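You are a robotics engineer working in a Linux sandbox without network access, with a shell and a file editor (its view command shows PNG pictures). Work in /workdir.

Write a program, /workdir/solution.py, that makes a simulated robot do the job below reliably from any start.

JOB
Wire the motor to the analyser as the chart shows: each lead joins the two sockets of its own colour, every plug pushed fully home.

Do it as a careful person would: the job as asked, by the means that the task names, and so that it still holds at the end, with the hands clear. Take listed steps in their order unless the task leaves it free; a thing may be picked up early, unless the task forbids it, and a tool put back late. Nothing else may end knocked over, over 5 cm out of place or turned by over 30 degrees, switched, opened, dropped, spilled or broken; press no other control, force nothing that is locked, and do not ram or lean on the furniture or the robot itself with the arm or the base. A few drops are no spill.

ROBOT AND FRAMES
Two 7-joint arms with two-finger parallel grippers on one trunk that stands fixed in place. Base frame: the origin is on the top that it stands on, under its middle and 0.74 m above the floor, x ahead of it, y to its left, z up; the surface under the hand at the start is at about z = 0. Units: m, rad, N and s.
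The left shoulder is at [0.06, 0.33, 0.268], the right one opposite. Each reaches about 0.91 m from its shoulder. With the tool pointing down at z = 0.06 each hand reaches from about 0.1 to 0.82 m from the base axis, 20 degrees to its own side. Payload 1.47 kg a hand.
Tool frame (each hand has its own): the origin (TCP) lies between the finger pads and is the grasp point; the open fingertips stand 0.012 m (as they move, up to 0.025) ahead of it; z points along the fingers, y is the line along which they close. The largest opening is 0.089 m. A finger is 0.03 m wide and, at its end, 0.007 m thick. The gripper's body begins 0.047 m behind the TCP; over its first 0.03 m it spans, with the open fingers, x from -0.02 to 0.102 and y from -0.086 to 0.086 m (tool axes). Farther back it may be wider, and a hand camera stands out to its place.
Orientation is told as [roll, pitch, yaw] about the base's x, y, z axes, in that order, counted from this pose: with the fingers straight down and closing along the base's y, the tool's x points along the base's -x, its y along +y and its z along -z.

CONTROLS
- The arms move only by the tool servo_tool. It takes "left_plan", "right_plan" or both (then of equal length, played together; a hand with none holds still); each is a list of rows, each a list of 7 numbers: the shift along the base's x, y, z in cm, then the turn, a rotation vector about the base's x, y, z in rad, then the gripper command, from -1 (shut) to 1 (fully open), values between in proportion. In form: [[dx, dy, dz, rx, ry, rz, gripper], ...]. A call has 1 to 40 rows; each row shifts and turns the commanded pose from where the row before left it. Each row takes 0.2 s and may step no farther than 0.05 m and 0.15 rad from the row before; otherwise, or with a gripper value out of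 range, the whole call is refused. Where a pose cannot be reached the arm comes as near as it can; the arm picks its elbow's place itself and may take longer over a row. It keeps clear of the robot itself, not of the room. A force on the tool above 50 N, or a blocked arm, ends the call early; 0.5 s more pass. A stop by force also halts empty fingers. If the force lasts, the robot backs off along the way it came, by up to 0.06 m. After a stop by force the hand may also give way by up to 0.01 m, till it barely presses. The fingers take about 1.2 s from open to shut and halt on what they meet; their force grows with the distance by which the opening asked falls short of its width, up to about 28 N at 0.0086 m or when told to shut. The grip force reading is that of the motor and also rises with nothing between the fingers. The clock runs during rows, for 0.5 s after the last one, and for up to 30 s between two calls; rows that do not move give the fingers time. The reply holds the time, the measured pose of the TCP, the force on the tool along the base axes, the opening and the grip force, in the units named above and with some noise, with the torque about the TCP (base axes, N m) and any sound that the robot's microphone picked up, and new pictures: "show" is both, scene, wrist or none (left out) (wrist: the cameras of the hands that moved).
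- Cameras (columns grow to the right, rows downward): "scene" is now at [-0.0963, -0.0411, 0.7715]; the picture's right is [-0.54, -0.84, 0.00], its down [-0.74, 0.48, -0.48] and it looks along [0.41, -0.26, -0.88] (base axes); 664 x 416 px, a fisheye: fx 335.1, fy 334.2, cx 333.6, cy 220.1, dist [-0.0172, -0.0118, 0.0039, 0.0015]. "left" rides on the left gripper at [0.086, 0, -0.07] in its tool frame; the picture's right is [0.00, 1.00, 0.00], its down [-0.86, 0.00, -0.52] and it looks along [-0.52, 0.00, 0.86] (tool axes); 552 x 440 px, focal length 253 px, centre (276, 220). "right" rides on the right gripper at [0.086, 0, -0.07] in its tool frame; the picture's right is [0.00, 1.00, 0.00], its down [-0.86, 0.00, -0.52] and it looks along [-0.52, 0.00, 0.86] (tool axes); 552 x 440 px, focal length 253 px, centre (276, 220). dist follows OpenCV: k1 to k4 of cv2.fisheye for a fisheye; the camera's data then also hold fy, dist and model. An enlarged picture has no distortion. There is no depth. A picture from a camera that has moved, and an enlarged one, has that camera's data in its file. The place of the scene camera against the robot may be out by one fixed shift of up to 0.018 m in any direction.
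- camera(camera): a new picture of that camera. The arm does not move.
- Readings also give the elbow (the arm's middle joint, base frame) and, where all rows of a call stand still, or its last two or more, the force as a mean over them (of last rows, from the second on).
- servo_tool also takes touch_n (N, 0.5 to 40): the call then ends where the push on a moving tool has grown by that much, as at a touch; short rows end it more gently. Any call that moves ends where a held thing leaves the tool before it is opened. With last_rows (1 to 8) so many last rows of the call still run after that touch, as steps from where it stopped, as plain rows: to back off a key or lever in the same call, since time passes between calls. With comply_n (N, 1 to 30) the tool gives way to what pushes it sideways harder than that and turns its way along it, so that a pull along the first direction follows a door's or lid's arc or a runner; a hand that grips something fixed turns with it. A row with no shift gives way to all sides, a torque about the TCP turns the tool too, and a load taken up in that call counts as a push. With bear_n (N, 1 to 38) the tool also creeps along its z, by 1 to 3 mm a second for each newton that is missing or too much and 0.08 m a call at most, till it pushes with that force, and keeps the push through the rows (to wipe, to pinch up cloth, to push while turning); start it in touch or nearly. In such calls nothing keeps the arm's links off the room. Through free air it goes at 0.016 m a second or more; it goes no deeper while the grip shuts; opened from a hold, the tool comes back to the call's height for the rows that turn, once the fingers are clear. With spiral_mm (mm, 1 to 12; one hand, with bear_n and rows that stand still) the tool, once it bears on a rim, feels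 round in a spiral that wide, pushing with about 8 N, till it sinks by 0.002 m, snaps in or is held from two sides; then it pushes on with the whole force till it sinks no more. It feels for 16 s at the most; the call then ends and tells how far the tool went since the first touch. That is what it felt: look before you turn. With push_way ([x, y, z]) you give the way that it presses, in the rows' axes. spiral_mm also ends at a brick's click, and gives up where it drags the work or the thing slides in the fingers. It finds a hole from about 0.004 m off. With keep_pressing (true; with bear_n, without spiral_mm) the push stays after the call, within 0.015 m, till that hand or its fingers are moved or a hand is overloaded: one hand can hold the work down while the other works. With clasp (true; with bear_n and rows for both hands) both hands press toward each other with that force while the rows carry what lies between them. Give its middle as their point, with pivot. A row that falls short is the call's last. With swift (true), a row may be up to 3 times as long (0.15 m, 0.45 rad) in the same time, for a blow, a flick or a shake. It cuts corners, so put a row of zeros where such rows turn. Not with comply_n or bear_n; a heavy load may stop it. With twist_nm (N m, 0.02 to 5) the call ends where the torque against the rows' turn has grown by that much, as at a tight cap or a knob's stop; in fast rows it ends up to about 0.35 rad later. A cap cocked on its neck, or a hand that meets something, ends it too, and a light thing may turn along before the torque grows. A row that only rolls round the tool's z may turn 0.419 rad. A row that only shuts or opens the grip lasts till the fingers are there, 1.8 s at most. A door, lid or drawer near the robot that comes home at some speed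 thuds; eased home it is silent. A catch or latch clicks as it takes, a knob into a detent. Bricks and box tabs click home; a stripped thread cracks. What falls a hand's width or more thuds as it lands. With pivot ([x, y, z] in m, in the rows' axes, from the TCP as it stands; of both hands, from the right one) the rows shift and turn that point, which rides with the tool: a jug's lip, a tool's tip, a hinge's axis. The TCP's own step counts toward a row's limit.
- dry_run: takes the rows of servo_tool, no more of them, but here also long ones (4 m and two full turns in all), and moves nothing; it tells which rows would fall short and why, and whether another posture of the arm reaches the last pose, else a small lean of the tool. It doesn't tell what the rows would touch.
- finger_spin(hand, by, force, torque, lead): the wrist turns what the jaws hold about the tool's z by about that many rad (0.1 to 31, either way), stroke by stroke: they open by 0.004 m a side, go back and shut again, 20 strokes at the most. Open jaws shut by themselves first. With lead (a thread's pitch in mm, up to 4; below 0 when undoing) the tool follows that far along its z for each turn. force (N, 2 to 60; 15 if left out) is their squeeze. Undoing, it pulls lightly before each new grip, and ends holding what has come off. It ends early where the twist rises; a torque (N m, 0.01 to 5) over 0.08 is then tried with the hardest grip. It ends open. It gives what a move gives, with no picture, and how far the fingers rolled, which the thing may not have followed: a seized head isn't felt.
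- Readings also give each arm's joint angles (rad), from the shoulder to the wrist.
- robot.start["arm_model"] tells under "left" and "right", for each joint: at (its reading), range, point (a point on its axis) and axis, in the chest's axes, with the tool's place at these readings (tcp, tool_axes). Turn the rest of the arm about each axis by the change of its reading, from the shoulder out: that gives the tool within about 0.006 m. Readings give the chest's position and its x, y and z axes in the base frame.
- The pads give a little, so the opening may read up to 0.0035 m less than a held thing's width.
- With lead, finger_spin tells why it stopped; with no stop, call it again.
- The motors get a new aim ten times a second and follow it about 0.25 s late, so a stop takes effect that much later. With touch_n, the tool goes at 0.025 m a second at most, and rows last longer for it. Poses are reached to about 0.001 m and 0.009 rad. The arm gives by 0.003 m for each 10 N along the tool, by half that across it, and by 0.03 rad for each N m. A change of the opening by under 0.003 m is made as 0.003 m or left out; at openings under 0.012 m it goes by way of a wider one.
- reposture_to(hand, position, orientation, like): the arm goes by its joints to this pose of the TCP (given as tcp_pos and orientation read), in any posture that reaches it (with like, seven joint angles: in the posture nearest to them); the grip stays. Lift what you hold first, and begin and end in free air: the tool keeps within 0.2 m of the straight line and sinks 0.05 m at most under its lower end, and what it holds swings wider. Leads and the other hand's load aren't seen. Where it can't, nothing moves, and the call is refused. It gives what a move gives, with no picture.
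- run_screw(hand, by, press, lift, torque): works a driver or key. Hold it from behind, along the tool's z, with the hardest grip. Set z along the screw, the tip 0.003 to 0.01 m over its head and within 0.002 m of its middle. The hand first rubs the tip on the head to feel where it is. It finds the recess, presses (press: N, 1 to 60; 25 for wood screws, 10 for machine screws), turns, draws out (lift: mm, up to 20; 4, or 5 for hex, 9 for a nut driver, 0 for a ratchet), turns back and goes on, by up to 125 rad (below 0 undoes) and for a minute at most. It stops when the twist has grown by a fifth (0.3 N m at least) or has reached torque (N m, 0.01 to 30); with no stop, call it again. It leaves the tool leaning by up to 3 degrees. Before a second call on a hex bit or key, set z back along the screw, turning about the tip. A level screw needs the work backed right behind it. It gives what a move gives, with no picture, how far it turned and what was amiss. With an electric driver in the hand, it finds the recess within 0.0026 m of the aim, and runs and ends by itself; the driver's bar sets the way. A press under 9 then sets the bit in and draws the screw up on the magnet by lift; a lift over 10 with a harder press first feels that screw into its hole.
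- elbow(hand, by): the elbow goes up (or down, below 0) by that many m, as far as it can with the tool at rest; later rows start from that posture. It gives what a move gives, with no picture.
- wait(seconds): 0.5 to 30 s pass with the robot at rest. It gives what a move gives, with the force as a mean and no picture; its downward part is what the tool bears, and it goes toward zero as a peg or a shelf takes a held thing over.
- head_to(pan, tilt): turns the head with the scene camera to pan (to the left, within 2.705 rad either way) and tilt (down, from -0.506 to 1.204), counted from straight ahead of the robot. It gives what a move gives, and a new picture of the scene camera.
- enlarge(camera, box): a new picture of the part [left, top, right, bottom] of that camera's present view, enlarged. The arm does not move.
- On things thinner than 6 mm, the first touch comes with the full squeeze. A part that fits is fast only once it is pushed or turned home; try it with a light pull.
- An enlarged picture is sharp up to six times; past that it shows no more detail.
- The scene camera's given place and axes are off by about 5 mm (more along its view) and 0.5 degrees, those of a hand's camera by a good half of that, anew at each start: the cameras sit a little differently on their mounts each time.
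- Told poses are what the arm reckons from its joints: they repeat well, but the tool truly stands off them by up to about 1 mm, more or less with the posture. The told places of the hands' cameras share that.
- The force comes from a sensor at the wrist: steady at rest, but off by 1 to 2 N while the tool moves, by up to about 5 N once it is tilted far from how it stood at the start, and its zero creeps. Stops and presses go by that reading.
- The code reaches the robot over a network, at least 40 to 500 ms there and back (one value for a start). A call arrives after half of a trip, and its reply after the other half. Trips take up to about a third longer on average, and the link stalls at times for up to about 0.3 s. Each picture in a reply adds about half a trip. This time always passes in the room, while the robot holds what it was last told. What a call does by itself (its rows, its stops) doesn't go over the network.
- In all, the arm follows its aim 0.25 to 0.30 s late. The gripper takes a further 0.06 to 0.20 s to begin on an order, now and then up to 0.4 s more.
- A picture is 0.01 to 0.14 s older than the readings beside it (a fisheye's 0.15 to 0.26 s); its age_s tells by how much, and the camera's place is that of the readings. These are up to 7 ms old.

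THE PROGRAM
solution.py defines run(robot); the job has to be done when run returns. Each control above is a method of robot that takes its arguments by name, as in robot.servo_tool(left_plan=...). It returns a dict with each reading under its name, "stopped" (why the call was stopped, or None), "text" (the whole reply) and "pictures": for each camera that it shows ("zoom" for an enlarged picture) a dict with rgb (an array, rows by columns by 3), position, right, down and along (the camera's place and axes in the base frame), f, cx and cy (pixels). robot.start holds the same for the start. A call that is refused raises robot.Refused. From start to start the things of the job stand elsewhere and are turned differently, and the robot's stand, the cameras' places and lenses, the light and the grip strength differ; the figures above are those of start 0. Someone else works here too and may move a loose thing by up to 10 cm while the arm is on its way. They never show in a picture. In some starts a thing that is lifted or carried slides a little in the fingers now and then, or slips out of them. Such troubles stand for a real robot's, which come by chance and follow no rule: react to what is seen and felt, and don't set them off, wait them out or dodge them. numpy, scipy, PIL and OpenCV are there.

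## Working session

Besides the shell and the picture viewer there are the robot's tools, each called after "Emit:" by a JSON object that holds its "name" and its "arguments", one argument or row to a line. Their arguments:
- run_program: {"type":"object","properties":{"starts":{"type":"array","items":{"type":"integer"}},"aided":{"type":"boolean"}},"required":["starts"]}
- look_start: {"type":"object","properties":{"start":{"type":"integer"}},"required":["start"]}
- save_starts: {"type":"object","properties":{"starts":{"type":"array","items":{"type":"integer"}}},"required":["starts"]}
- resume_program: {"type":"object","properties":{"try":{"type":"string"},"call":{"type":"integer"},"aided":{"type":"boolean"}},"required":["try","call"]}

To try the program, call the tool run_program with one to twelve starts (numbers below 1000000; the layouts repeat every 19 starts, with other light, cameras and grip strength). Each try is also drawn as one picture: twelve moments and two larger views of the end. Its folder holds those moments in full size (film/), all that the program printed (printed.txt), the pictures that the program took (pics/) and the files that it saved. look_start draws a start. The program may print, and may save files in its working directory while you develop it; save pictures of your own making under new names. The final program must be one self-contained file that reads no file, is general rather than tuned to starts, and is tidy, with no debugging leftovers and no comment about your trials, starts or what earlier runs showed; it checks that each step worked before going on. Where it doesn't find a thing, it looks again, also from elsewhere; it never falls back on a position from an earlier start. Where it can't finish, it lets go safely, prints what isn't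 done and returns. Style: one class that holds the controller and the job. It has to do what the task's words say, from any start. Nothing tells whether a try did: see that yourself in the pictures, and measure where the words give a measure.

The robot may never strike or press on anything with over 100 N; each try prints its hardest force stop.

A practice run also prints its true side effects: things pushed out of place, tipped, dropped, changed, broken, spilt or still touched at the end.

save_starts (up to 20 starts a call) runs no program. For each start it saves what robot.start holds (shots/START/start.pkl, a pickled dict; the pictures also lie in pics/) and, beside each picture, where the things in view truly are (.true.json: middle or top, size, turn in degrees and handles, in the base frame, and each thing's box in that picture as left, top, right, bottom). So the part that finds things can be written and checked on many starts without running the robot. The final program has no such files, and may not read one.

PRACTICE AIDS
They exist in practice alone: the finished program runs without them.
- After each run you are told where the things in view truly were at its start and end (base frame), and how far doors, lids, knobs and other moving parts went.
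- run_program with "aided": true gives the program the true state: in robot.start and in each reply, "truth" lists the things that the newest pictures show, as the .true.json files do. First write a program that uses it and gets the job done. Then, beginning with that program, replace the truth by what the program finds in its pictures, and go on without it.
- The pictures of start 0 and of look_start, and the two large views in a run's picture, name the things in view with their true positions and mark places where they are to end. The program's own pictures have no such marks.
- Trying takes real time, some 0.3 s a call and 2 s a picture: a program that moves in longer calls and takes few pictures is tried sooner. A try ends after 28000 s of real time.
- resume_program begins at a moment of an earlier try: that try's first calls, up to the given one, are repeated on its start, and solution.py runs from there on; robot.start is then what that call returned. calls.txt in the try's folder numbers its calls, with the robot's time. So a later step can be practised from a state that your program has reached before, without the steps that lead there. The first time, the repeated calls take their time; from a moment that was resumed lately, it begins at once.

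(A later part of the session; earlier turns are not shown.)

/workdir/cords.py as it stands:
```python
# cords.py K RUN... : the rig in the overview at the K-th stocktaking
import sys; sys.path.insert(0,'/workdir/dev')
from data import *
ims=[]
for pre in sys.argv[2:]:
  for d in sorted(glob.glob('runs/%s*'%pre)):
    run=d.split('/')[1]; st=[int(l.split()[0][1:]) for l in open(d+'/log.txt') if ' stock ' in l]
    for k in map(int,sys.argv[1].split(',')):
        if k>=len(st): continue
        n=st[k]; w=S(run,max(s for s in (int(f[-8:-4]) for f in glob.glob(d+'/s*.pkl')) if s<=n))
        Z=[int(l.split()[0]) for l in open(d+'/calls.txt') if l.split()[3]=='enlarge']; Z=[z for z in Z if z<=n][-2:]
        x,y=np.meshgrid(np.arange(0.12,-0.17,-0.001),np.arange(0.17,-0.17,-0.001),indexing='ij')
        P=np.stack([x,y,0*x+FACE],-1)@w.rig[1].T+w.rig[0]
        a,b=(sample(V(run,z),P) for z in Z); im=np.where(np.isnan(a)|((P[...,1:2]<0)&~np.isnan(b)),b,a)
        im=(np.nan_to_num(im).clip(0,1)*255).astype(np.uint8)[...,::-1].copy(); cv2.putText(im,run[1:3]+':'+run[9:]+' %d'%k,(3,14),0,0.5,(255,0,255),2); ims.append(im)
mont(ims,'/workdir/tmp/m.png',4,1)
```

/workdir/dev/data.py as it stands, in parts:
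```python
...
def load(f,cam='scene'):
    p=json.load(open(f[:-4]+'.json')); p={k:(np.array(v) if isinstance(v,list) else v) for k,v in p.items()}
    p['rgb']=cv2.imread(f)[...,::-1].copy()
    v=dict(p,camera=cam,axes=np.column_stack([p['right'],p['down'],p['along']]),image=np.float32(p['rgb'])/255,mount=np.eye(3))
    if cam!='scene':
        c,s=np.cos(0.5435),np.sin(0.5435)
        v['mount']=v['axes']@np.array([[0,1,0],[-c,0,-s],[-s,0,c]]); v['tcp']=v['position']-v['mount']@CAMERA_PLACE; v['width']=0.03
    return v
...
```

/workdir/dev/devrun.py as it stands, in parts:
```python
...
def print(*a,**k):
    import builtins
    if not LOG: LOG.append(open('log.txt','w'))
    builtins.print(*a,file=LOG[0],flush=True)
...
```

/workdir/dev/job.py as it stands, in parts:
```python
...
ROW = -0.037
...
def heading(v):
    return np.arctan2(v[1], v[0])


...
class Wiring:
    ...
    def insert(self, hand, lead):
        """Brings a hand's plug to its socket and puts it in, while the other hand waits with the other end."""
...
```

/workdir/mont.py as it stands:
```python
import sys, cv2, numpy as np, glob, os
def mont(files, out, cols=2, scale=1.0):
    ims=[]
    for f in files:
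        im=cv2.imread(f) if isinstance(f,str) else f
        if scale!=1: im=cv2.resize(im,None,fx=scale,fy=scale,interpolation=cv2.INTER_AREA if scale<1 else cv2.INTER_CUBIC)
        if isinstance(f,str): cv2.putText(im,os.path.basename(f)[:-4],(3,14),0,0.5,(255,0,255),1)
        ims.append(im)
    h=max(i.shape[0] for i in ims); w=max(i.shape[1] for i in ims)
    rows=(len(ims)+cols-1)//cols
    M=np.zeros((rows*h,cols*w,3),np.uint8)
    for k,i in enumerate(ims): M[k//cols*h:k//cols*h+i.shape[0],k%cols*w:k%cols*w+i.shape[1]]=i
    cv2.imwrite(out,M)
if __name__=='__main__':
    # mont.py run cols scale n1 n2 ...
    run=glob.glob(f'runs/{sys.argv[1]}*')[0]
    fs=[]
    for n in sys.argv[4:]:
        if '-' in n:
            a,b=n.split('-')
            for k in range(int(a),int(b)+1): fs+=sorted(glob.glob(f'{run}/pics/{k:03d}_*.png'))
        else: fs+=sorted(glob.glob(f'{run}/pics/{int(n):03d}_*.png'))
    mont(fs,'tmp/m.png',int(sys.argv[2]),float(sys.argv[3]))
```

```bash
cd /workdir; ls runs/060_start106 | head -30; ls runs/060_start106/film; cat runs/060_start106/printed.txt | tail; cat dev/parts/45_survey.py; cat dev/devrun.py; cat dev/stub.py
```

```text
calls.txt
film
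film.png
joints.txt
log.txt
pics
printed.txt
s0018.pkl
s0021.pkl
s0033.pkl
s0079.pkl
s0094.pkl
s0119.pkl
s0134.pkl
s0159.pkl
s0174.pkl
s0199.pkl
s0215.pkl
s0241.pkl
s0302.pkl
s0362.pkl
s0367.pkl
s0378.pkl
s0412.pkl
s0427.pkl
s0450.pkl
s0513.pkl
s0570.pkl
s0575.pkl
s0586.pkl
00_0s.png
01_71s.png
02_198s.png
03_321s.png
04_512s.png
05_657s.png
06_904s.png
07_1112s.png
08_1270s.png
09_1409s.png
10_1606s.png
11_1726s.png

    # ------------------------------------------------------------------ the bench

    def find_room(self, view):
        """Takes the table's left and far edges for walls, and finds the chart's foot."""
        grid = level_grid((0.4, 0.05, 0), (0.6, 0.75), 0.004)
        green = paint(sample(view, grid), "green")
        top = cv2.morphologyEx(np.uint8(green > 0.5), cv2.MORPH_OPEN, np.ones((5, 5)))
        _, labels, stats, _ = cv2.connectedComponentsWithStats(top)
        points = grid[(labels > 0) & (stats[labels, cv2.CC_STAT_AREA] > 0.1 * top.sum())][:, :2]
        yaw = np.radians((cv2.minAreaRect(points.astype(np.float32))[2] + 45) % 90 - 45)
        axes = about(2, yaw)
        high = np.percentile(points @ axes[:2, :2], 99.7, axis=0)
        self.room = [box(*corners) for corners in POST_BOXES]
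        self.room += [box((high[0], -2, -1), (3, 2, 2), axes=axes), box((-2, high[1], -1), (2, 3, 2), axes=axes)]
        w = CHART_HALF
        foot = stencil(0.004, (-0.02, 0.016, -w - 0.025, w + 0.025, -1), (0, 0.016, -w, w, 1))
        score, yaws = search(paint(sample(view, grid), "white") - green, foot, np.radians(np.arange(-40, 41, 2)))
        cell = np.unravel_index(score.argmax(), score.shape)
        if score[cell] < 0.9:
            raise RuntimeError("the chart is not seen")
        board = about(2, yaws[cell]) @ about(1, CHART_LEAN)
        self.room.append(box((0, -w, 0), (0.1, w, CHART_LENGTH), grid[cell], board))

    def find_rig(self, view):
        """Finds the rig anew by its white blocks and coloured rings."""
        grid = level_grid((0.32, 0, FACE), (0.3, 0.42), 0.003)
        colours = sample(view, grid)
        blocks = stencil(0.003, (-0.07, 0.07, -0.155, 0.155, -1),
                         (-0.06, -0.02, 0.014, 0.142, 1), (-0.06, 0.058, -0.142, -0.012, 1))
        rings = stencil(0.003, (ROW - 0.016, ROW + 0.016, -0.14, 0.14, -1),
                        *((ROW - 0.007, ROW + 0.007, y - 0.007, y + 0.007, 1) for y in sum(ROUND_SOCKETS.values(), ())))
        best = -np.inf
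        for yaw in np.radians(np.arange(-45, 46, 2.5)):
            score = search(paint(colours, "white"), blocks, [yaw])[0] + search(paint(colours, "vivid"), rings, [yaw])[0]
            if score.max() > best:
                best, pose = score.max(), (grid[np.unravel_index(score.argmax(), score.shape)] - FACE * UP, about(2, yaw))
        if best < 0.6:
            raise RuntimeError("the rig is not seen")
        return pose

    def fit_rig(self, views, rig, reaches=NEAR):
        """The rig's pose fitted to views, and the best share of its marks that a view shows in place."""
        parts = rig_parts()
        x, shares = fit(lambda x: [(view, parts, nudged(rig, x)) for view in views],
                        [0.005, 0.005, 0.001, 0.002, 0.002, 0.02], reaches)
        return nudged(rig, x), max(shares)

    def calibrate(self, hand):
        """Finds how a hand's camera sits on its mount, from two views of the rig that are free of glare."""
        origin, axes = self.rig
        found = []
        for turn in np.pi * np.array([0, 1, 0.5, -0.5, 0.75, -0.75]):
            row, yaw = origin + axes @ (ROW, 0, FACE), heading(axes[:, 0]) + turn
            if sum(share > 0.4 for _, _, share in found) < 2 and any(self.look_from(hand, row, yaw, far) for far in (0.27, 0.33)):
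                view = self.zoom(hand, origin + FACE * UP, 0.45)
                found.append((view, *self.fit_rig([view], self.find_rig(view), ROUGH)))
        self.park(hand)
        found = [find for find in found if find[2] > 0.15]
        if not found:
            raise RuntimeError("the %s hand gets no view of the rig" % hand)
        views, poses, _ = zip(*found)
        rig, parts = (np.mean([p for p, _ in poses], 0) * (1, 1, 0), about(2, heading(poses[0][1][:, 0]))), rig_parts()

        def arrange(x):
            p, R = nudged(rig, np.r_[x[:2], 0, 0, 0, x[2]])
            return [(corrected(view, x[3:9]), parts, (p + slack, R)) for view, slack in zip(views, x[9:].reshape(-1, 3))]

        x, shares = fit(arrange, [0.01, 0.01, 0.05] + [0.003] * 3 + [0.005] * 3 + [0.0005] * 3 * len(views), ROUGH)
        if sum(shares) < 0.6 * sum(share for _, _, share in found):
            raise RuntimeError("the %s hand's views of the rig disagree" % hand)
        self.mount_error[hand] += x[3:9]
        self.rig = nudged(rig, np.r_[x[:2], 0, 0, 0, x[2]])
        return [corrected(view, x[3:9]) for view in views]

    def overview(self, x=0.24):
        """Enlarged views of the left and the right half of the bench."""
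        for hand in HANDS:
            self.park(hand)
        return [self.zoom("scene", np.array([x, y, 0]), 0.5) for y in (0.21, -0.21)]

    def survey(self):
        """Clears the view, finds the bench, sets the cameras right and reads the sockets' colours."""
        side = max((self.balls("left", self.joints("left"))[:, 1] + BALL_RADIUS).max(), 0.47) + 0.025
        self.room = self.room[:len(POST_BOXES)] + [box((-2, side, -1), (2, 3, 2))]
        for hand in HANDS:
            self.park(hand)
        self.now = self.robot.head_to(pan=0, tilt=1.15)
        whole = self.see("scene")
        self.find_room(whole)
        self.rig = self.find_rig(whole)
        close = [view for hand in HANDS for view in self.calibrate(hand)]
        whole, halves, parts = self.see("scene"), self.overview(), rig_parts()
        offset = np.r_[self.rig[0] - self.find_rig(whole)[0], 0, 0, 0]
        x, shares = fit(lambda x: [(corrected(view, offset + x), parts, self.rig) for view in halves],
                        [0.01] * 3 + [0.009] * 3, ROUGH)
        if np.linalg.norm(offset) > 0.04 or max(shares) < 0.2:
            raise RuntimeError("the rig has moved")
        self.mount_error["scene"] += offset + x
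        self.find_room(corrected(whole, offset + x))
        self.read_sockets(close + [corrected(view, offset + x) for view in halves])

    def read_sockets(self, views):
        origin, axes = self.rig
        for block, places in ROUND_SOCKETS.items():
            rings = np.array([solid((FACE, (ROW, y) + 0.0065 * circle(16))) for y in places]) @ axes.T + origin
            seen = {lead: sum(paint(sample(view, rings), lead).mean(1) for view in views) for lead in PHASES}
            order = max(permutations(PHASES), key=lambda order: sum(seen[lead][k] for k, lead in enumerate(order)))
            if sum(seen[lead][k] > 0.2 for k, lead in enumerate(order)) < 2:
                raise RuntimeError("the sockets' colours are not seen")
            self.sockets.update({(lead, block): y for lead, y in zip(order, places)})
            self.sockets["black", block] = FLAT_SOCKETS[block]
"Wraps the job with logging; never part of the final program."
import sys,pickle,time,os,glob,traceback,json
import job
from job import *
np.set_printoptions(precision=4,suppress=True,linewidth=200)
LOG=[]
def print(*a,**k):
    import builtins
    if not LOG: LOG.append(open('log.txt','w'))
    builtins.print(*a,file=LOG[0],flush=True)
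job.print=lambda *a:None
class Proxy:
    def __init__(s,r,n=0): s.r=r; s.n=n; s.start=r.start; s.Refused=r.Refused; s.truth=None; s.last=r.start
    def __getattr__(s,k):
        f=getattr(s.r,k)
        def g(**a):
            try: o=f(**a)
            except s.Refused as e:
                print('   #%d refused %s %s'%(s.n,k,e),{k:(np.round(v,3).tolist() if k!='hand' else v) for k,v in a.items() if 'plan' not in k},[s.last[h+'_joint angles'] for h in HANDS]); raise
            s.n+=1
            if k=='reposture_to' and np.abs(np.subtract(o[a['hand']+'_joint angles'],a['like'])).max()>0.2: print('   #%d STRAYED'%s.n,np.round(a['like'],2),o[a['hand']+'_joint angles'])
            if 'left_joint angles' in o:
                s.last=o; open('joints.txt','a').write('%d %s %s\n'%(s.n,k,json.dumps([o[h+x] for h in HANDS for x in ('_joint angles','_tcp_pos','_ft_force','_width')])))
            if o.get('truth'): s.truth=o['truth']
            if o.get('stopped') and 'as much as' not in o['stopped']: print('   #%d stop: %s'%(s.n,o['stopped'][:110]))
            h=[l for l in o['text'].split('\n') if 'heard' in l]
            if h: print('   #%d %s'%(s.n,h))
            return o
        return g
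def ps(pose):
    p,R=pose; return '[%.4f %.4f %.4f] h%.0f t%.1f r%.0f'%(*p,np.degrees(heading(R[:,2])),np.degrees(-np.arcsin(R[2,2])),np.degrees(heading(plug_axes(R[:,2]).T@R[:,0])))
def hs(h): return '[%.1f %.1f %.1f] b%.1f'%(*(h[0]@h[1]*1000),np.degrees(np.arctan2(h[1][0,2],h[1][2,2])))
class Dev(Wiring):
    def say(s,*a): print('#%d t%.0f'%(s.robot.n,s.now['t']),*a,flush=True)
    def true(s,lead,pose):
        T=[t for t in (s.robot.truth or []) if 'plug' in t['name'] and t['name'].startswith(lead.replace('black','sensor'))]
        if not T: return ''
        c=pose[0]-pose[1][:,2]*(0.0125 if lead=='black' else 0.01); t=min(T,key=lambda t:np.linalg.norm(c-t['centre']))
        return '| err %s true yaw%.0f tilt%.0f'%(((c-t['centre'])*1000).round(1),t['yaw']+90,90-t['tilt'])
    def as_view(s,camera,picture):
        v=super().as_view(camera,picture); v['n']=getattr(s.robot,'n',0)
        pickle.dump(dict({k:x for k,x in v.items() if k not in('image','rgb')},truth=s.robot.truth),open('v%04d.pkl'%v['n'],'wb')); return v
    def dump(s,tag):
        st={k:v for k,v in s.__dict__.items() if k not in('robot','now','last_view','troubles','shs')}
        st['loose']={k:[(p,dict(v,image=None,rgb=None)) for p,v in L] for k,L in s.loose.items()}
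        st['last_view']={k:dict(v,image=np.zeros(v['image'].shape,np.uint8),rgb=None) for k,v in s.last_view.items()}
        pickle.dump((st,{k:v for k,v in s.now.items() if k!='pictures'}),open('s%04d.pkl'%s.robot.n,'wb')); s.say('==',tag)
    def calibrate(s,h): r=super().calibrate(h); s.say('cal',h,s.mount_error[h],s.rig[0],np.round(SH[-1],2)); return r
    def rake(s,h,way): super().rake(h,way); s.say('RAKED'); s.zoom(h,s.pose(h)[0]-0.04*UP,0.15)
    def attempt(s,step,*a):
        def f(*a):
            try: step(*a)
            except s.troubles as e:
                s.say('FAIL',type(e).__name__[:3],e,[f.name+':%d'%f.lineno for f in traceback.extract_tb(e.__traceback__) if 'job.py' in f.filename]); s.see('scene'); raise
        return super().attempt(f,*a)
    def take_stock(s,*a):
        s.now=s.robot.wait(seconds=0.5); s.dump('')
        t=time.process_time(); r=super().take_stock(*a); s.say('stock',' '.join('%s%d%s'%(k[:3],len(v),'c'*bool(len(v)==2 and s.is_covered(k))) for k,v in s.loose.items()),'%.1fs'%(time.process_time()-t))
        if s.plugged:
            for y in (0.08,-0.08): s.zoom('scene',s.rig[0]+s.rig[1]@(ROW,y,FACE+0.02),0.15)
        if s.robot.n>=LIMIT[0] or len(s.plugged)>=LIMIT[1]: raise KeyboardInterrupt
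    def advance(s,lead):
        if sum(s.setbacks.values())>LIMIT[2]: raise KeyboardInterrupt
        s.now=s.robot.wait(seconds=0.5); s.dump(lead); s.see('scene'); super().advance(lead)
    def pick_up(s,lead): super().pick_up(lead); s.say('PICKED',lead,np.round(s.tried[-1][1],2),[(h,g.width) for h,g in s.grips.items() if g])
    def catch(s,holder,lead):
        super().catch(holder,lead); h=OTHER[holder]; g=s.grips[h]; s.zoom(h,s.pose(h)[0]-0.02*UP,0.12); s.say('CAUGHT',h,'w%.4f'%g.width,hs(g.held),s.true(lead,joined(s.pose(h),g.held)))
    def tip_out(s,hand): super().tip_out(hand); s.say('TIPPED',hand,s.pose(hand)[1][:,2]); s.see('scene')
    def turning(s,h,a,b,**k):
        if sys._getframe(1).f_code.co_name=='present': s.say('turning %.2f -> %.2f'%(a,b))
        return super().turning(h,a,b,**k)
    def close_in(s,hand,lead,plug,tool):
        r=super().close_in(hand,lead,plug,tool); P=joined(s.pose(hand),r); s.say('close',((P[0]-plug[0])*1000).round(1),np.round(SH[-1],2),'flat%.2f'%np.linalg.norm(turn_between(tool[1],s.pose(hand)[1])),s.true(lead,P)); return r
    def swing_elbow(s,h,*a): q=s.joints(h); super().swing_elbow(h,*a); s.say('SWUNG',h,q.round(2),s.joints(h).round(2))
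    def put_down(s,lead): super().put_down(lead); s.say('PUT DOWN'); s.see('scene')
    def hand_over(s,hand): super().hand_over(hand); s.say('HANDED',hand)
    def unplug(s,hand,lead): super().unplug(hand,lead); s.say('UNPLUGGED',hand)
    def hanging_plug(s,hand,lead,swing):
        r=super().hanging_plug(hand,lead,swing)
        if r is None: s.say('hanging NONE',np.round(max(s.shs,key=sum,default=[]),2)); return
        s.say('hanging',((r[0]-CATCH_PLACE)*1000).round(),'tilt%.0f'%np.degrees(np.arccos(-r[1][2,2])),'to%.0f'%np.degrees(heading(r[1][:,2])),'x%.0f'%(np.degrees(heading(r[1][:,0]))%180),np.round(max(s.shs,key=sum),2),s.true(lead,r)); return r
    shs=[]
    def guesses(s,*a): s.shs=[]; return super().guesses(*a)
    def measure(s,*a,**k): r=super().measure(*a,**k); s.sh=np.round(r[1],2); s.shs=s.shs+[r[1]]; return r
    def spot(s,views,lead,*a): r=super().spot(views,lead,*a); s.say('spot',r and ps(r),s.sh,r and s.true(lead,r)); return r
    def glide(s,hand,*poses,**o):
        try: return super().glide(hand,*poses,**o)
        except RuntimeError as e:
            if 'not free' in str(e):
                import data; s.say('  blocked',data.whyway(s,hand,s.joints(hand),[s.pose(hand),*poses]),s.joints(hand).round(2))
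            raise
    def look_at_socket(s,hand,grip,socket,rig,**a):
        r=super().look_at_socket(hand,grip,socket,rig,**a); P=joined(s.pose(hand),grip.held); tip=P[0]+PIN[socket[0]]*P[1][:,2]
        hole=s.socket_pose(socket,r[0])[0]; way=hole+r[1]*(tip-hole)[2]/r[1][2]-tip
        s.say('look',hs(grip.held),s.true(socket[0],P)[1:],'z%.1f'%((tip[2]-FACE)*1000),'way',(way@r[0][1]*1000)[:2].round(1),'blind',((s.socket_pose(socket)[0]-tip)@r[0][1]*1000)[:2].round(1),np.round(SH[-3]+SH[-2]+SH[-1],2)); return r
    def press(s,hand,idle,most):
        s.plog=[]; r=super().press(hand,idle,most); z0=s.plog[0][0]
        if most>6: s.say('  press',most,s.snapped,'z0 %.1f'%z0,' '.join('%.1f:%.0f,%.0f,%.0f'%(z-z0,*(f-idle)) for z,f in s.plog)); s.plog=None; return r
    def peck(s,hand,place,depth):
        r=super().peck(hand,place,depth); s.say('peck',((s.pose(hand)[0]-place[0])*1000).round(1)); return r
    plog=None
    def play(s,hand,rows,**o):
        r=super().play(hand,rows,**o)
        if s.plog is not None: s.plog.append((s.pose(hand)[0][2]*1000,s.force(hand)))
        if r and o.get('touch_n',0) not in (0,5): s.say('  touch',o['touch_n'],s.pose(hand)[0],s.force(hand))
        return r
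    def gap_under(s,view,rig,socket):
        r=super().gap_under(view,rig,socket); s.gl.append('%s %s(%.2f)'%(socket[0][:3],r if r is None else '%.1f'%(r*1000),SH[-1][0])); return r
    def inspect(s,hand): s.gl=[]; super().inspect(hand); s.say('GAPS',hand,*s.gl)
    def push_home(s,hand,grip,socket,seat,idle):
        super().push_home(hand,grip,socket,seat,idle); s.zoom(hand,seat[0]+0.02*UP,0.12); s.say('IN',socket,s.true(socket[0],seat))
SH=[]
_fit=job.fit
def fit2(*a,**k): r=_fit(*a,**k); SH.append([float(x) for x in r[1]]); del SH[:-3]; return r
job.fit=fit2
LIMIT=[10**6,9,6]
def go(robot,resume=None,plugs=9,setbacks=5,lead=None):
    LIMIT[1:]=plugs,setbacks
    try:
        if resume:
            w=load(robot,*resume); w.now=robot.start; w.setbacks=dict.fromkeys(LEADS,0); w.survey=lambda:None
            w.dump=lambda tag,d=w.dump:(w.__dict__.pop('survey',0),w.__dict__.pop('dump',0),d(tag))
            if lead: w.wire(lead); w.survey=lambda:None; w.dump=lambda tag,d=w.dump:(w.__dict__.pop('survey',0),w.__dict__.pop('dump',0),d(tag))
        else: w=Dev(Proxy(robot))
        w.run()
    except KeyboardInterrupt:
        pass
    w.say('end',len(w.plugged),w.setbacks)
def load(robot,run,n):
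    f=max(f for f in glob.glob('/workdir/runs/%s*/s*.pkl'%run) if int(f[-8:-4])<=n)
    st,now=pickle.load(open(f,'rb'))
    w=Dev.__new__(Dev); w.__dict__.update(st); w.robot=Proxy(robot,n); w.now=robot.start; w.troubles=(RuntimeError,ValueError,cv2.error,robot.Refused)
    w.__dict__.setdefault('visits',[])
    for g in w.grips.values():
        if g: g.__dict__.setdefault('catches',0)
    if isinstance(w.plugged,list): w.plugged=dict.fromkeys(w.plugged,0.0)
    for h in HANDS:
        if w.width(h)<0.018: w.opening[h]=0.0
    return w
def side_cam(w,hand,target,dirs,dist=0.42):
    for d in dirs:
        a=unit(d); r=unit(np.cross(a,UP)); c,s=np.cos(0.5435),np.sin(0.5435)
        R=np.column_stack([r,np.cross(a,r),a])@np.array([[0,1,0],[-c,0,-s],[-s,0,c]])
        if w.go_to(hand,target-dist*a-R@CAMERA_PLACE,R): return True
LEAD=[None]
def which(robot):
    "finds the run and call that a resumed robot stands at"
    q=np.r_[robot.start['left_joint angles'],robot.start['right_joint angles']]; best=[]
    for f in sorted(glob.glob('/workdir/runs/*/log.txt'))[-40:]:
        for l in open(f):
            a=l.split()
            if len(a)>2 and a[2]=='==' and abs(float(a[1][1:])-robot.start['t'])<3:
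                now=pickle.load(open(f[:-7]+'s%04d.pkl'%int(a[0][1:]),'rb'))[1]
                best.append((np.abs(q-np.r_[now['left_joint angles'],now['right_joint angles']]).max()+0.01*abs(now['t']-robot.start['t']),f.split('/')[-2],int(a[0][1:]),(a[3:] or [None])[0]))
    _,run,n,LEAD[0]=min(best,key=lambda b:b[0]); print('resuming',run,n); return run,n
import sys; sys.path.insert(0,'/workdir/dev'); import devrun
def run(robot):
    if robot.start['t']>5: devrun.go(robot,resume=devrun.which(robot),lead=devrun.LEAD[0],setbacks=8,plugs=0)
    else: devrun.go(robot,setbacks=14)
```

View /workdir/runs/060_start106/film.png

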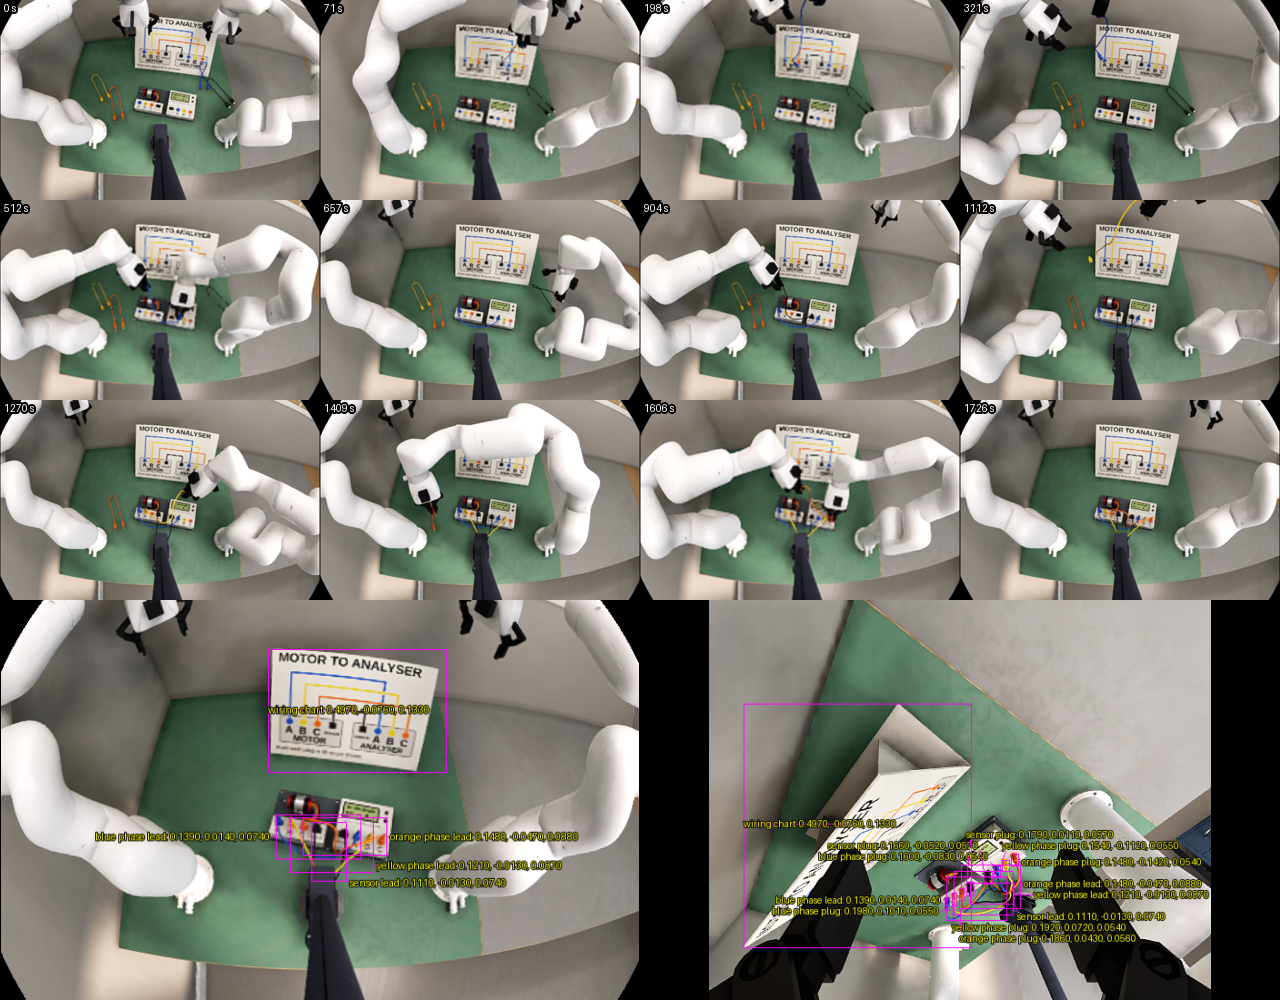

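```bash
cd /workdir; cat > rigs.py <<'E'
import sys; sys.path.insert(0,'/workdir/dev')
from data import *
seen={}
for d in sorted(glob.glob('runs/0[45-6]*_start*')):
    st=int(d.split('start')[1]); fs=sorted(glob.glob(d+'/s*.pkl'))
    if not fs: continue
    s=pickle.load(open(fs[0],'rb'))[0]
    if s['rig'] is None: continue
    seen[st%19]=(st,s['rig'],s['sockets'])
for k in sorted(seen):
    st,(o,R),so=seen[k]; row=o+R@(ROW,0,0)
    print(k,st,o[:2].round(3),'yaw %.0f'%np.degrees(heading(R[:,0])),'row',row[:2].round(3),'tip14',(row-0.14*R[:,0])[:2].round(3))
E
python3 rigs.py
```

```text
0 95 [ 0.376 -0.052] yaw -1 row [ 0.339 -0.051] tip14 [ 0.199 -0.048]
1 77 [ 0.341 -0.043] yaw 1 row [ 0.304 -0.044] tip14 [ 0.164 -0.047]
2 78 [ 0.347 -0.026] yaw 9 row [ 0.311 -0.031] tip14 [ 0.172 -0.054]
3 117 [0.251 0.013] yaw -1 row [0.214 0.013] tip14 [0.074 0.015]
4 80 [ 0.36  -0.044] yaw 17 row [ 0.324 -0.055] tip14 [ 0.19  -0.096]
5 81 [0.325 0.035] yaw -4 row [0.288 0.037] tip14 [0.148 0.048]
6 101 [ 0.254 -0.078] yaw -1 row [ 0.217 -0.078] tip14 [ 0.077 -0.077]
7 102 [0.215 0.002] yaw 13 row [ 0.179 -0.006] tip14 [ 0.042 -0.037]
8 103 [ 0.203 -0.035] yaw 4 row [ 0.166 -0.038] tip14 [ 0.027 -0.049]
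9 85 [ 0.374 -0.007] yaw -0 row [ 0.337 -0.007] tip14 [ 0.197 -0.007]
10 105 [ 0.335 -0.048] yaw -1 row [ 0.298 -0.047] tip14 [ 0.158 -0.046]
11 106 [ 0.209 -0.027] yaw -11 row [ 0.172 -0.02 ] tip14 [0.035 0.006]
12 88 [ 0.364 -0.052] yaw -5 row [ 0.328 -0.048] tip14 [ 0.188 -0.036]
13 89 [ 0.392 -0.041] yaw 7 row [ 0.356 -0.045] tip14 [ 0.217 -0.062]
14 109 [ 0.281 -0.045] yaw -9 row [ 0.245 -0.039] tip14 [ 0.107 -0.018]
15 110 [ 0.28  -0.041] yaw -10 row [ 0.243 -0.035] tip14 [ 0.105 -0.011]
16 111 [0.271 0.009] yaw -16 row [0.236 0.019] tip14 [0.101 0.057]
17 74 [ 0.365 -0.037] yaw 15 row [ 0.329 -0.047] tip14 [ 0.194 -0.083]
18 113 [0.279 0.03 ] yaw -7 row [0.242 0.035] tip14 [0.103 0.053]
```

```bash
cd /workdir; cat > reach.py <<'E'
import sys; sys.path.insert(0,'/workdir/dev')
from data import *
for pre in sys.argv[1:]:
  for d in sorted(glob.glob('runs/%s*'%pre)):
    fs=sorted(glob.glob(d+'/v*.pkl')); s=pickle.load(open(sorted(glob.glob(d+'/s*.pkl'))[-1],'rb'))[0]; o,R=s['rig']
    T={}
    for f in fs[-6:]:
        for t in pickle.load(open(f,'rb'))['truth'] or []: T[t['name']]=t
    print(d[5:],'rowx %.3f'%(o+R@(ROW,0,0))[0],end=' ')
    for n,t in sorted(T.items()):
        if n.endswith('lead'):
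            c=(np.array(t['centre'])-o)@R-(ROW,0,0); print(n[:3],(c*1000).round().astype(int),(np.array(t['size'])*1000).round().astype(int),end=' | ')
    print()
print(t)
E
python3 reach.py 060; cat dev/data.py | head -60
```

```text
060_start101 rowx 0.217 import sys,pickle,json,time,types,glob,os; sys.path[:0]=['/workdir/dev','/workdir']
from job import *
import job
from mont import mont
np.set_printoptions(precision=4,suppress=True,linewidth=200)
def W(s=0): return Wiring(types.SimpleNamespace(Refused=KeyError,start=pickle.load(open(f'/workdir/shots/{s%19}/start.pkl','rb'))))
def truth(s): return json.load(open(f'/workdir/shots/{s%19}/pics/000_scene.true.json'))['things']
def load(f,cam='scene'):
    p=json.load(open(f[:-4]+'.json')); p={k:(np.array(v) if isinstance(v,list) else v) for k,v in p.items()}
    p['rgb']=cv2.imread(f)[...,::-1].copy()
    v=dict(p,camera=cam,axes=np.column_stack([p['right'],p['down'],p['along']]),image=np.float32(p['rgb'])/255,mount=np.eye(3))
    if cam!='scene':
        c,s=np.cos(0.5435),np.sin(0.5435)
        v['mount']=v['axes']@np.array([[0,1,0],[-c,0,-s],[-s,0,c]]); v['tcp']=v['position']-v['mount']@CAMERA_PLACE; v['width']=0.03
    return v
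def thaw(v): return dict(v,image=levelled(v['rgb']))
def draw(view,items,scale=1,crop=None,reach=None):
    im=cv2.resize(view['rgb'][...,::-1],None,fx=scale,fy=scale,interpolation=cv2.INTER_CUBIC); allp=[]
    for parts,pose in items:
        pts,n,k=outline(view,parts,pose); uv=project(view,pts@pose[1].T+pose[0])*scale; allp.append(uv)
        for u in uv:
            if np.abs(u).max()<1e4: cv2.circle(im,(int(u[0]),int(u[1])),1,(255,0,255),-1)
        if reach:
            _,_,f,st,_=edges(view,parts,pose,reach)
            for u,a in zip(f*scale,st):
                if a>0.3: cv2.circle(im,(int(u[0]),int(u[1])),1,(255,255,0),-1)
    if crop:
        c=np.vstack(allp).mean(0); im=cv2.getRectSubPix(im,(crop,crop),(float(c[0]),float(c[1])))
    return im
def why(w,hand,q,floor=0.0):
    "name of the tightest constraint for one posture"
    b=w.balls(hand,q); mv=BALL_LINK>=2; c=b[mv]; r=(BALL_RADIUS+BALL_MARGIN)[mv]; L=BALL_LINK[mv]; out={}
    names=['post']*3+['wall']*(len(w.room)-4)+['chart']+['rig']*3+['plug']*18
    for n,bx in zip(names,w.obstacles()):
        g=box_gap(c,[bx])-r; out['%s%d'%(n,L[g.argmin()])]=min(g.min(),out.get('%s%d'%(n,L[g.argmin()]),1))
    o=HANDS[hand=='left']; ob=w.balls(o,w.joints(o)); out['arm']=(np.linalg.norm(c[:,None]-ob,axis=-1)-BALL_RADIUS-0.02-r[:,None]).min()
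    g=c[:,2]-r; out['table%d'%L[g.argmin()]]=g.min()
    i,j=SELF_PAIRS; out['self']=(np.linalg.norm(b[i]-b[j],axis=-1)-BALL_RADIUS[i]-BALL_RADIUS[j]-0.01).min()
    lo,hi=w.limits[hand].T; e=np.minimum(q-lo,hi-q); out['q%d'%(e.argmin()+1)]=0.15*(e.min()-0.04)
    k=min(out,key=out.get); return k,out[k]
def whyway(w,hand,q,poses):
    worst=(why(w,hand,q),0); S=steps(poses,0.035,0.2)
    for n,(p,R) in enumerate(S):
        a=w.follow(hand,q,p,R); c=why(w,hand,a); sm=0.2*(0.55-np.abs(a-q).max()); q=a
        if sm<c[1]: c=('jump',sm)
        if c[1]<worst[0][1]: worst=(c,(n+1)/len(S))
        if c[1]<-0.03: break
    return '%s:%.0f@%.1f'%(worst[0][0],worst[0][1]*1000,worst[1])
def rundir(run): return sorted(glob.glob('/workdir/runs/%s*'%run))[0]
def picfile(run,n):
    d=rundir(run); calls=[int(l.split()[0]) for l in open(d+'/calls.txt') if l.split()[3] in('head_to','camera','enlarge')]
    fs=[f for f in sorted(glob.glob(d+'/pics/*.png'),key=lambda f:int(os.path.basename(f).split('_')[0])) if '/000_' not in f]
    return dict(zip(calls[::-1],fs[::-1]))[n]
def V(run,n):
    v=pickle.load(open('%s/v%04d.pkl'%(rundir(run),n),'rb')); v['rgb']=cv2.imread(picfile(run,n))[...,::-1].copy(); return thaw(v)
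def S(run,n):
    st,now=pickle.load(open('%s/s%04d.pkl'%(rundir(run),n),'rb')); w=Wiring.__new__(Wiring); w.__dict__.update(st); w.now=now; w.bench=None; return w
def SN(run,n):
    "state of the last dump with the joints of call n"
    d=rundir(run); w=S(run,max(s for s in (int(f[-8:-4]) for f in glob.glob(d+'/s*.pkl')) if s<=n)); w.now=dict(w.now)Traceback (most recent call last):
  File "/workdir/reach.py", line 12, in <module>
    c=(np.array(t['centre'])-o)@R-(ROW,0,0); print(n[:3],(c*1000).round().astype(int),(np.array(t['size'])*1000).round().astype(int),end=' | ')
                                                                                                ~^^^^^^^^
KeyError: 'size'
```

```bash
cd /workdir; python3 - <<'E'
import pickle,glob
f=sorted(glob.glob('runs/060_start106/v*.pkl'))[-1]
for t in pickle.load(open(f,'rb'))['truth']:
    if 'lead' in t['name'] or 'rig' in t['name']: print(t)
E
```

```text
{'name': 'blue phase lead', 'centre': [0.139, 0.014, 0.074], 'corners': [[0.117, -0.059, 0.084], [0.16, -0.083, 0.077], [0.198, 0.101, 0.078], [0.152, 0.093, 0.083]], 'top_z': 0.108}
{'name': 'yellow phase lead', 'centre': [0.121, -0.013, 0.087], 'corners': [[0.072, -0.032, 0.069], [0.154, -0.112, 0.083], [0.192, 0.072, 0.077], [0.079, 0.017, 0.079]], 'top_z': 0.103}
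{'name': 'orange phase lead', 'centre': [0.148, -0.047, 0.088], 'corners': [[0.145, -0.138, 0.105], [0.148, -0.142, 0.087], [0.186, 0.043, 0.088], [0.186, 0.043, 0.083]], 'top_z': 0.11}
{'name': 'sensor lead', 'centre': [0.111, -0.013, 0.074], 'corners': [[0.053, -0.028, 0.052], [0.166, -0.052, 0.077], [0.179, 0.012, 0.082], [0.055, 0.014, 0.051]], 'top_z': 0.099}
```

```bash
cd /workdir; cat > reach.py <<'E'
import sys; sys.path.insert(0,'/workdir/dev')
from data import *
for pre in sys.argv[1:]:
  for d in sorted(glob.glob('runs/%s*'%pre)):
    fs=sorted(glob.glob(d+'/v*.pkl'))
    if not fs: continue
    s=pickle.load(open(sorted(glob.glob(d+'/s*.pkl'))[-1],'rb'))[0]; o,R=s['rig']
    T={}
    for f in fs[-6:]:
        for t in pickle.load(open(f,'rb'))['truth'] or []: T[t['name']]=t
    print(d[5:].replace('_start',':'),'x%.3f'%(o+R@(ROW,0,0))[0],end=' ')
    for n,t in sorted(T.items()):
        if n.endswith('lead'):
            c=(np.array(t['corners'])-o)@R-(ROW,0,0); k=np.abs(c[:,0]).argmax(); print(n[:3],'%4d %4d z%3d'%tuple(c[k]*1000),end=' | ')
    print()
E
python3 reach.py 060 058 057
```

```text
060:101 x0.217 blu  -96    8 z 73 | ora  -99  -50 z 91 | sen  -86   -3 z  6 | yel  -74  -26 z 45 | 
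060:102 x0.179 blu  -73  -25 z102 | ora -103  -52 z111 | sen -121   -7 z 50 | yel -101   21 z 82 | 
060:105 x0.298 blu  -95    7 z 61 | ora -101  -51 z105 | sen -120   -8 z 51 | yel  -97   19 z 74 | 
060:106 x0.172 blu  -46  -48 z 83 | ora   -4 -120 z104 | sen -121   11 z 50 | yel  -98   18 z 78 | 
060:109 x0.245 blu  -74   89 z 81 | ora   -7   66 z105 | sen  -90    4 z  7 | yel  -35   90 z 93 | 
060:110 x0.243 blu  -58   93 z 48 | ora  -65   37 z 57 | sen -115   10 z 39 | yel  -99   17 z 79 | 
060:111 x0.236 blu -100   48 z 90 | ora -104  -53 z 91 | sen -113   10 z 35 | yel  -97  -20 z 77 | 
060:113 x0.242 blu -100    8 z 94 | ora -100  -51 z 89 | sen -123    5 z 60 | yel  -96  -39 z 94 | 
060:117 x0.214 blu  -98    8 z 74 | ora  -43 -112 z136 | sen -111   10 z 34 | yel  -95   18 z 72 | 
060:80 x0.324 blu  -86   95 z106 | ora -101  -52 z115 | sen -118    9 z 43 | yel  -99  -21 z 81 | 
060:89 x0.356 blu  -90   12 z 60 | ora -102  -50 z102 | sen -122   -6 z 51 | yel -100   18 z 75 | 
060:95 x0.339 blu   73  110 z119 | ora -102   -7 z 90 | sen   28  105 z 38 | yel -101  -25 z 90 | 
058:103 x0.166 blu  -14  -58 z107 | ora -103  -53 z100 | sen   40   60 z 27 | yel  -88   19 z 51 | 
058:107 x0.327 blu  -89   24 z 95 | ora -101  -50 z111 | sen  -88    0 z  6 | yel  -60  -44 z 69 | 
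058:80 x0.324 blu  -34  -72 z 78 | ora  -42   76 z119 | sen   48  -62 z 46 | yel   -9  -88 z107 | 
058:81 x0.288 blu  -86   16 z 72 | ora  -72   48 z 73 | sen   23  -74 z 46 | yel  -36  -83 z 83 | 
058:86 x0.299 blu  -99   59 z 76 | ora -101  -51 z110 | sen -124   -6 z 64 | yel  -94  -21 z 70 | 
058:87 x0.172 blu   -5  120 z102 | ora  -44 -109 z146 | sen  -48  -59 z  6 | yel   -2  -91 z 96 | 
058:88 x0.328 blu  -79   94 z 95 | ora  -14 -114 z106 | sen   64   21 z 10 | yel  -11  -89 z104 | 
058:89 x0.356 blu  -11  118 z100 | ora  -78  227 z  5 | sen -131   29 z562 | yel   -5  -89 z 99 | 
058:90 x0.245 blu  -64   95 z 52 | ora  -62  -89 z 39 | sen   49   31 z 20 | yel  -16  -85 z102 | 
058:91 x0.243 blu  -60   97 z 47 | ora  -66   36 z 57 | sen   -6   24 z102 | yel   -5  -89 z100 | 
058:92 x0.236 blu  -55  -35 z 68 | ora   -6 -117 z102 | sen   26  -73 z 45 | yel  -57   73 z 84 | 
058:98 x0.214 blu   -3  -61 z104 | ora  -45 -122 z124 | sen  -90  -35 z 19 | yel   -4   90 z105 | 
057:74 x0.329 blu  -95   54 z 71 | ora   -4 -120 z104 | sen  -86   -4 z  6 | yel  -74  -25 z 45 | 
057:75 x0.243 blu  -64  -35 z 76 | ora   -4 -120 z105 | sen  -87   -3 z  7 | yel  -14  -85 z107 | 
057:76 x0.338 blu  -11  129 z 92 | ora   -3 -119 z105 | sen   39  101 z 40 | yel  -89   28 z 51 | 
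057:77 x0.304 blu -101    6 z 78 | ora -102  -51 z 95 | sen   38   75 z 26 | yel   -8  -88 z102 | 
057:78 x0.311 blu  -98   58 z 76 | ora -102   -9 z 88 | sen  -50   42 z  5 | yel -101  -23 z 88 | 
057:79 x0.214 blu   -8  -56 z107 | ora  -48 -116 z123 | sen  -89  -33 z 19 | yel   -4   92 z105 | 
057:80 x0.324 blu  -85   83 z 66 | ora -100  -10 z 81 | sen   44  -68 z 45 | yel    1  -92 z 96 | Traceback (most recent call last):
  File "/workdir/reach.py", line 7, in <module>
    s=pickle.load(open(sorted(glob.glob(d+'/s*.pkl'))[-1],'rb'))[0]; o,R=s['rig']
                       ~~~~~~~~~~~~~~~~~~~~~~~~~~~~~~^^^^
IndexError: list index out of range
```

```bash
cd /workdir; ./lg.sh 060_start106 '==|PICKED|CAUGHT| IN |FAIL|stock|HANDED' 130; cat dev/parts/10_geometry.py; grep -n "def is_handy" -A16 dev/job.py; python3 cords.py 4 060_start101 060_start109 060_start106 060_start102 060_start113 060_start110 060_start111 060_start117
```

```text
#18 == 
#20 stock bla2c yel2 blu2 ora2 1.2s
#21 == blue
#32 PICKED blue [3.14 0. 0.03] [(left, .012)]
#33 == blue
#77 FAIL the blue plug is caught askew [advance, catch]
#79 == blue
#93 HANDED left
#94 == blue
#118 CAUGHT left w.013 [-11.1 0.0 30.5] b35.0 | err [ 0. 1.1 -0.5] yaw94 tilt89
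#119 == blue
#133 HANDED right
#134 == blue
#157 FAIL the blue plug is caught askew [advance, catch]
#159 == blue
#173 HANDED left
#174 == blue
#198 CAUGHT left w.012 [-10.9 0.0 31.1] b35.1 | err [ 0. -0.6 1.4] yaw-17 tilt89
#199 == blue
#214 HANDED right
#215 == blue
#240 CAUGHT right w.013 [-11.6 0.0 31.1] b35.2 | err [ 0.7 -0.5 -0.9] yaw-7 tilt90
#241 == blue
#296 IN (blue, analyser) | err [-0.9 -0.1 -0. ] yaw56 tilt89
#302 == blue
#348 IN (blue, motor) | err [-1.8 1.4 -1. ] yaw260 tilt89
#362 == 
#364 stock bla2 yel2 blu0 ora2 0.9s
#367 == black
#377 PICKED black [ 0. -0.35 0.03] [(right, .016)]
#378 == black
#411 CAUGHT left w.016 [-10.4 0.0 31.2] b35.0 | err [-0.4 -0.4 -1. ] yaw75 tilt88
#412 == black
#426 HANDED right
#427 == black
#449 CAUGHT right w.016 [-11.0 0.0 31.5] b34.9 | err [-0.6 0.9 -0.2] yaw-74 tilt89
#450 == black
#505 IN (black, analyser) | err [-0.8 0.3 -0.5] yaw-10 tilt88
#513 == black
#556 IN (black, motor) | err [-1.5 0.6 -0.5] yaw-10 tilt88
#570 == 
#572 stock bla0 yel2 blu0 ora2 0.6s
#575 == yellow
#585 PICKED yellow [3.14 0.35 0.03] [(left, .012)]
#586 == yellow
#610 CAUGHT right w.013 [-11.0 0.0 31.1] b34.8 | err [ 0.4 -0.1 1.3] yaw-86 tilt89
#611 == yellow
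#625 HANDED left
#626 == yellow
#656 CAUGHT left w.013 [-10.8 0.0 30.9] b34.9 | err [0.4 1.6 0.8] yaw114 tilt89
#657 == yellow
#711 IN (yellow, motor) | err [-1.6 1. -0. ] yaw32 tilt89
#717 == yellow
#774 IN (yellow, analyser) | err [ 0.3 0.5 -1. ] yaw-15 tilt89
#788 == 
#790 stock bla0 yel0 blu0 ora2 0.3s
#793 == orange
#803 PICKED orange [ 0. -0.35 0.03] [(right, .012)]
#804 == orange
#829 CAUGHT left w.013 [-10.7 0.0 31.4] b34.9 | err [ 0.7 0.9 -0. ] yaw116 tilt89
#830 == orange
#844 HANDED right
#845 == orange
#866 CAUGHT right w.013 [-10.8 0.0 30.7] b35.1 | err [-0.2 1.1 1.4] yaw-38 tilt89
#867 == orange
#923 IN (orange, analyser) | err [-0.4 0. -0. ] yaw29 tilt88
#929 == orange
#976 IN (orange, motor) | err [-1.3 1.5 -2. ] yaw34 tilt89
#990 == 
#992 stock bla0 yel0 blu0 ora0 0.1s

def unit(v):
    v = np.asarray(v, float)
    return v / np.maximum(np.linalg.norm(v, axis=-1, keepdims=True), 1e-12)


def about(axis, angle):
    """Rotation matrices about the x, y or z axis (0, 1, 2), for any array of angles."""
    angle = np.asarray(angle, float)
    out = np.zeros(angle.shape + (3, 3))
    i, j = (axis + 1) % 3, (axis + 2) % 3
    out[..., axis, axis] = 1
    out[..., i, i] = out[..., j, j] = np.cos(angle)
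    out[..., j, i] = np.sin(angle)
    out[..., i, j] = -out[..., j, i]
    return out


def apply(R, v):
    return (R @ np.asarray(v, float)[..., None])[..., 0]


def turned(vector):
    return Rotation.from_rotvec(vector).as_matrix()


def turn_between(a, b):
    return Rotation.from_matrix(b @ a.T).as_rotvec()


def joined(outer, inner):
    """The pose `inner`, given in the axes of the pose `outer`, in those that `outer` is given in."""
    return outer[0] + outer[1] @ inner[0], outer[1] @ inner[1]


def inverse(pose):
    return -pose[1].T @ pose[0], pose[1].T


def raised(pose, height):
    return pose[0] + height * UP, pose[1]


def above(pose, height):
    return np.r_[pose[0][:2], height], pose[1]


def swivelled(pose, turn, pivot):
    return pivot + turned(turn) @ (pose[0] - pivot), turned(turn) @ pose[1]


def pitched(pose, angle, pivot):
    """A pose turned about the line through a pivot that runs along its own y."""
    return swivelled(pose, angle * pose[1][:, 1], pivot)


def between(start, end, part):
    return start[0] + part * (end[0] - start[0]), turned(part * turn_between(start[1], end[1])) @ start[1]


def wrapped(angle):
    return (angle + np.pi) % (2 * np.pi) - np.pi


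def beyond(values, limits):
    return values - np.clip(values, *limits)


def heading(v):
    return np.arctan2(v[1], v[0])


def tool_axes(yaw, lean):
    """Fingers leaning toward the camera's side, which faces the robot at yaw 0."""
    return about(2, yaw) @ about(1, lean) @ TOOL_DOWN


def nearest_hands(point):
    return HANDS if point[1] > 0 else HANDS[::-1]


def best_of(plans):
    """The first plan with ample room, else the roomiest one that has any."""
    best = None
    for plan in plans:
        if plan.room > (best.room + 0.002 if best else 0):
            best = plan
            if best.room > AMPLE:
                break
    return best


def box(low, high, origin=(0, 0, 0), axes=np.eye(3)):
    low, high = np.array(low, float), np.array(high, float)
    return origin + axes @ (low + high) / 2, axes, (high - low) / 2


def box_gap(points, boxes):
    """Signed distance from each point to the nearest box."""
    gap = np.full(points.shape[:-1], np.inf)
    for centre, axes, half in boxes:
        out = np.abs((points - centre) @ axes) - half
        gap = np.minimum(gap, np.sqrt((np.maximum(out, 0) ** 2).sum(-1)) + np.minimum(out.max(-1), 0))
    return gap


def steps(poses, shift, turn):
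    """The straight way through the poses in short steps, without the first pose."""
    out = []
    for start, end in zip(poses, poses[1:]):
        length = max(np.linalg.norm(end[0] - start[0]) / shift, np.linalg.norm(turn_between(start[1], end[1])) / turn)
        n = int(np.ceil(max(length, 1e-6)))
        out += [between(start, end, part) for part in np.arange(1, n + 1) / n]
    return out
593:def is_handy(hand, plug, others):
594-    """Whether a lying lead bends from a plug to the side from which a hand brings it to the rig without a twist."""
595-    return all(np.cross(plug[1][:, 2], p - plug[0])[2] * SIDE[hand] < 0 for p, _ in others)
596-
597-
598-def rest_height(parts, axes):
599-    return -min((corners @ axes[2]).min() for corners, _ in parts)
600-
601-
602-def is_lying(lead, plug):
603-    return plug[0][2] - rest_height(plug_parts(lead), plug[1]) < 0.007
604-
605-
606-def distinct(finds, pose_of=lambda find: find):
607-    """The finds without those that repeat the plug of an earlier one."""
608-    bodies = [p - 0.012 * R[:, 2] for p, R in map(pose_of, finds)]
609-    return [find for k, find in enumerate(finds) if all(np.linalg.norm(bodies[k] - b) > 0.011 for b in bodies[:k])]
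```

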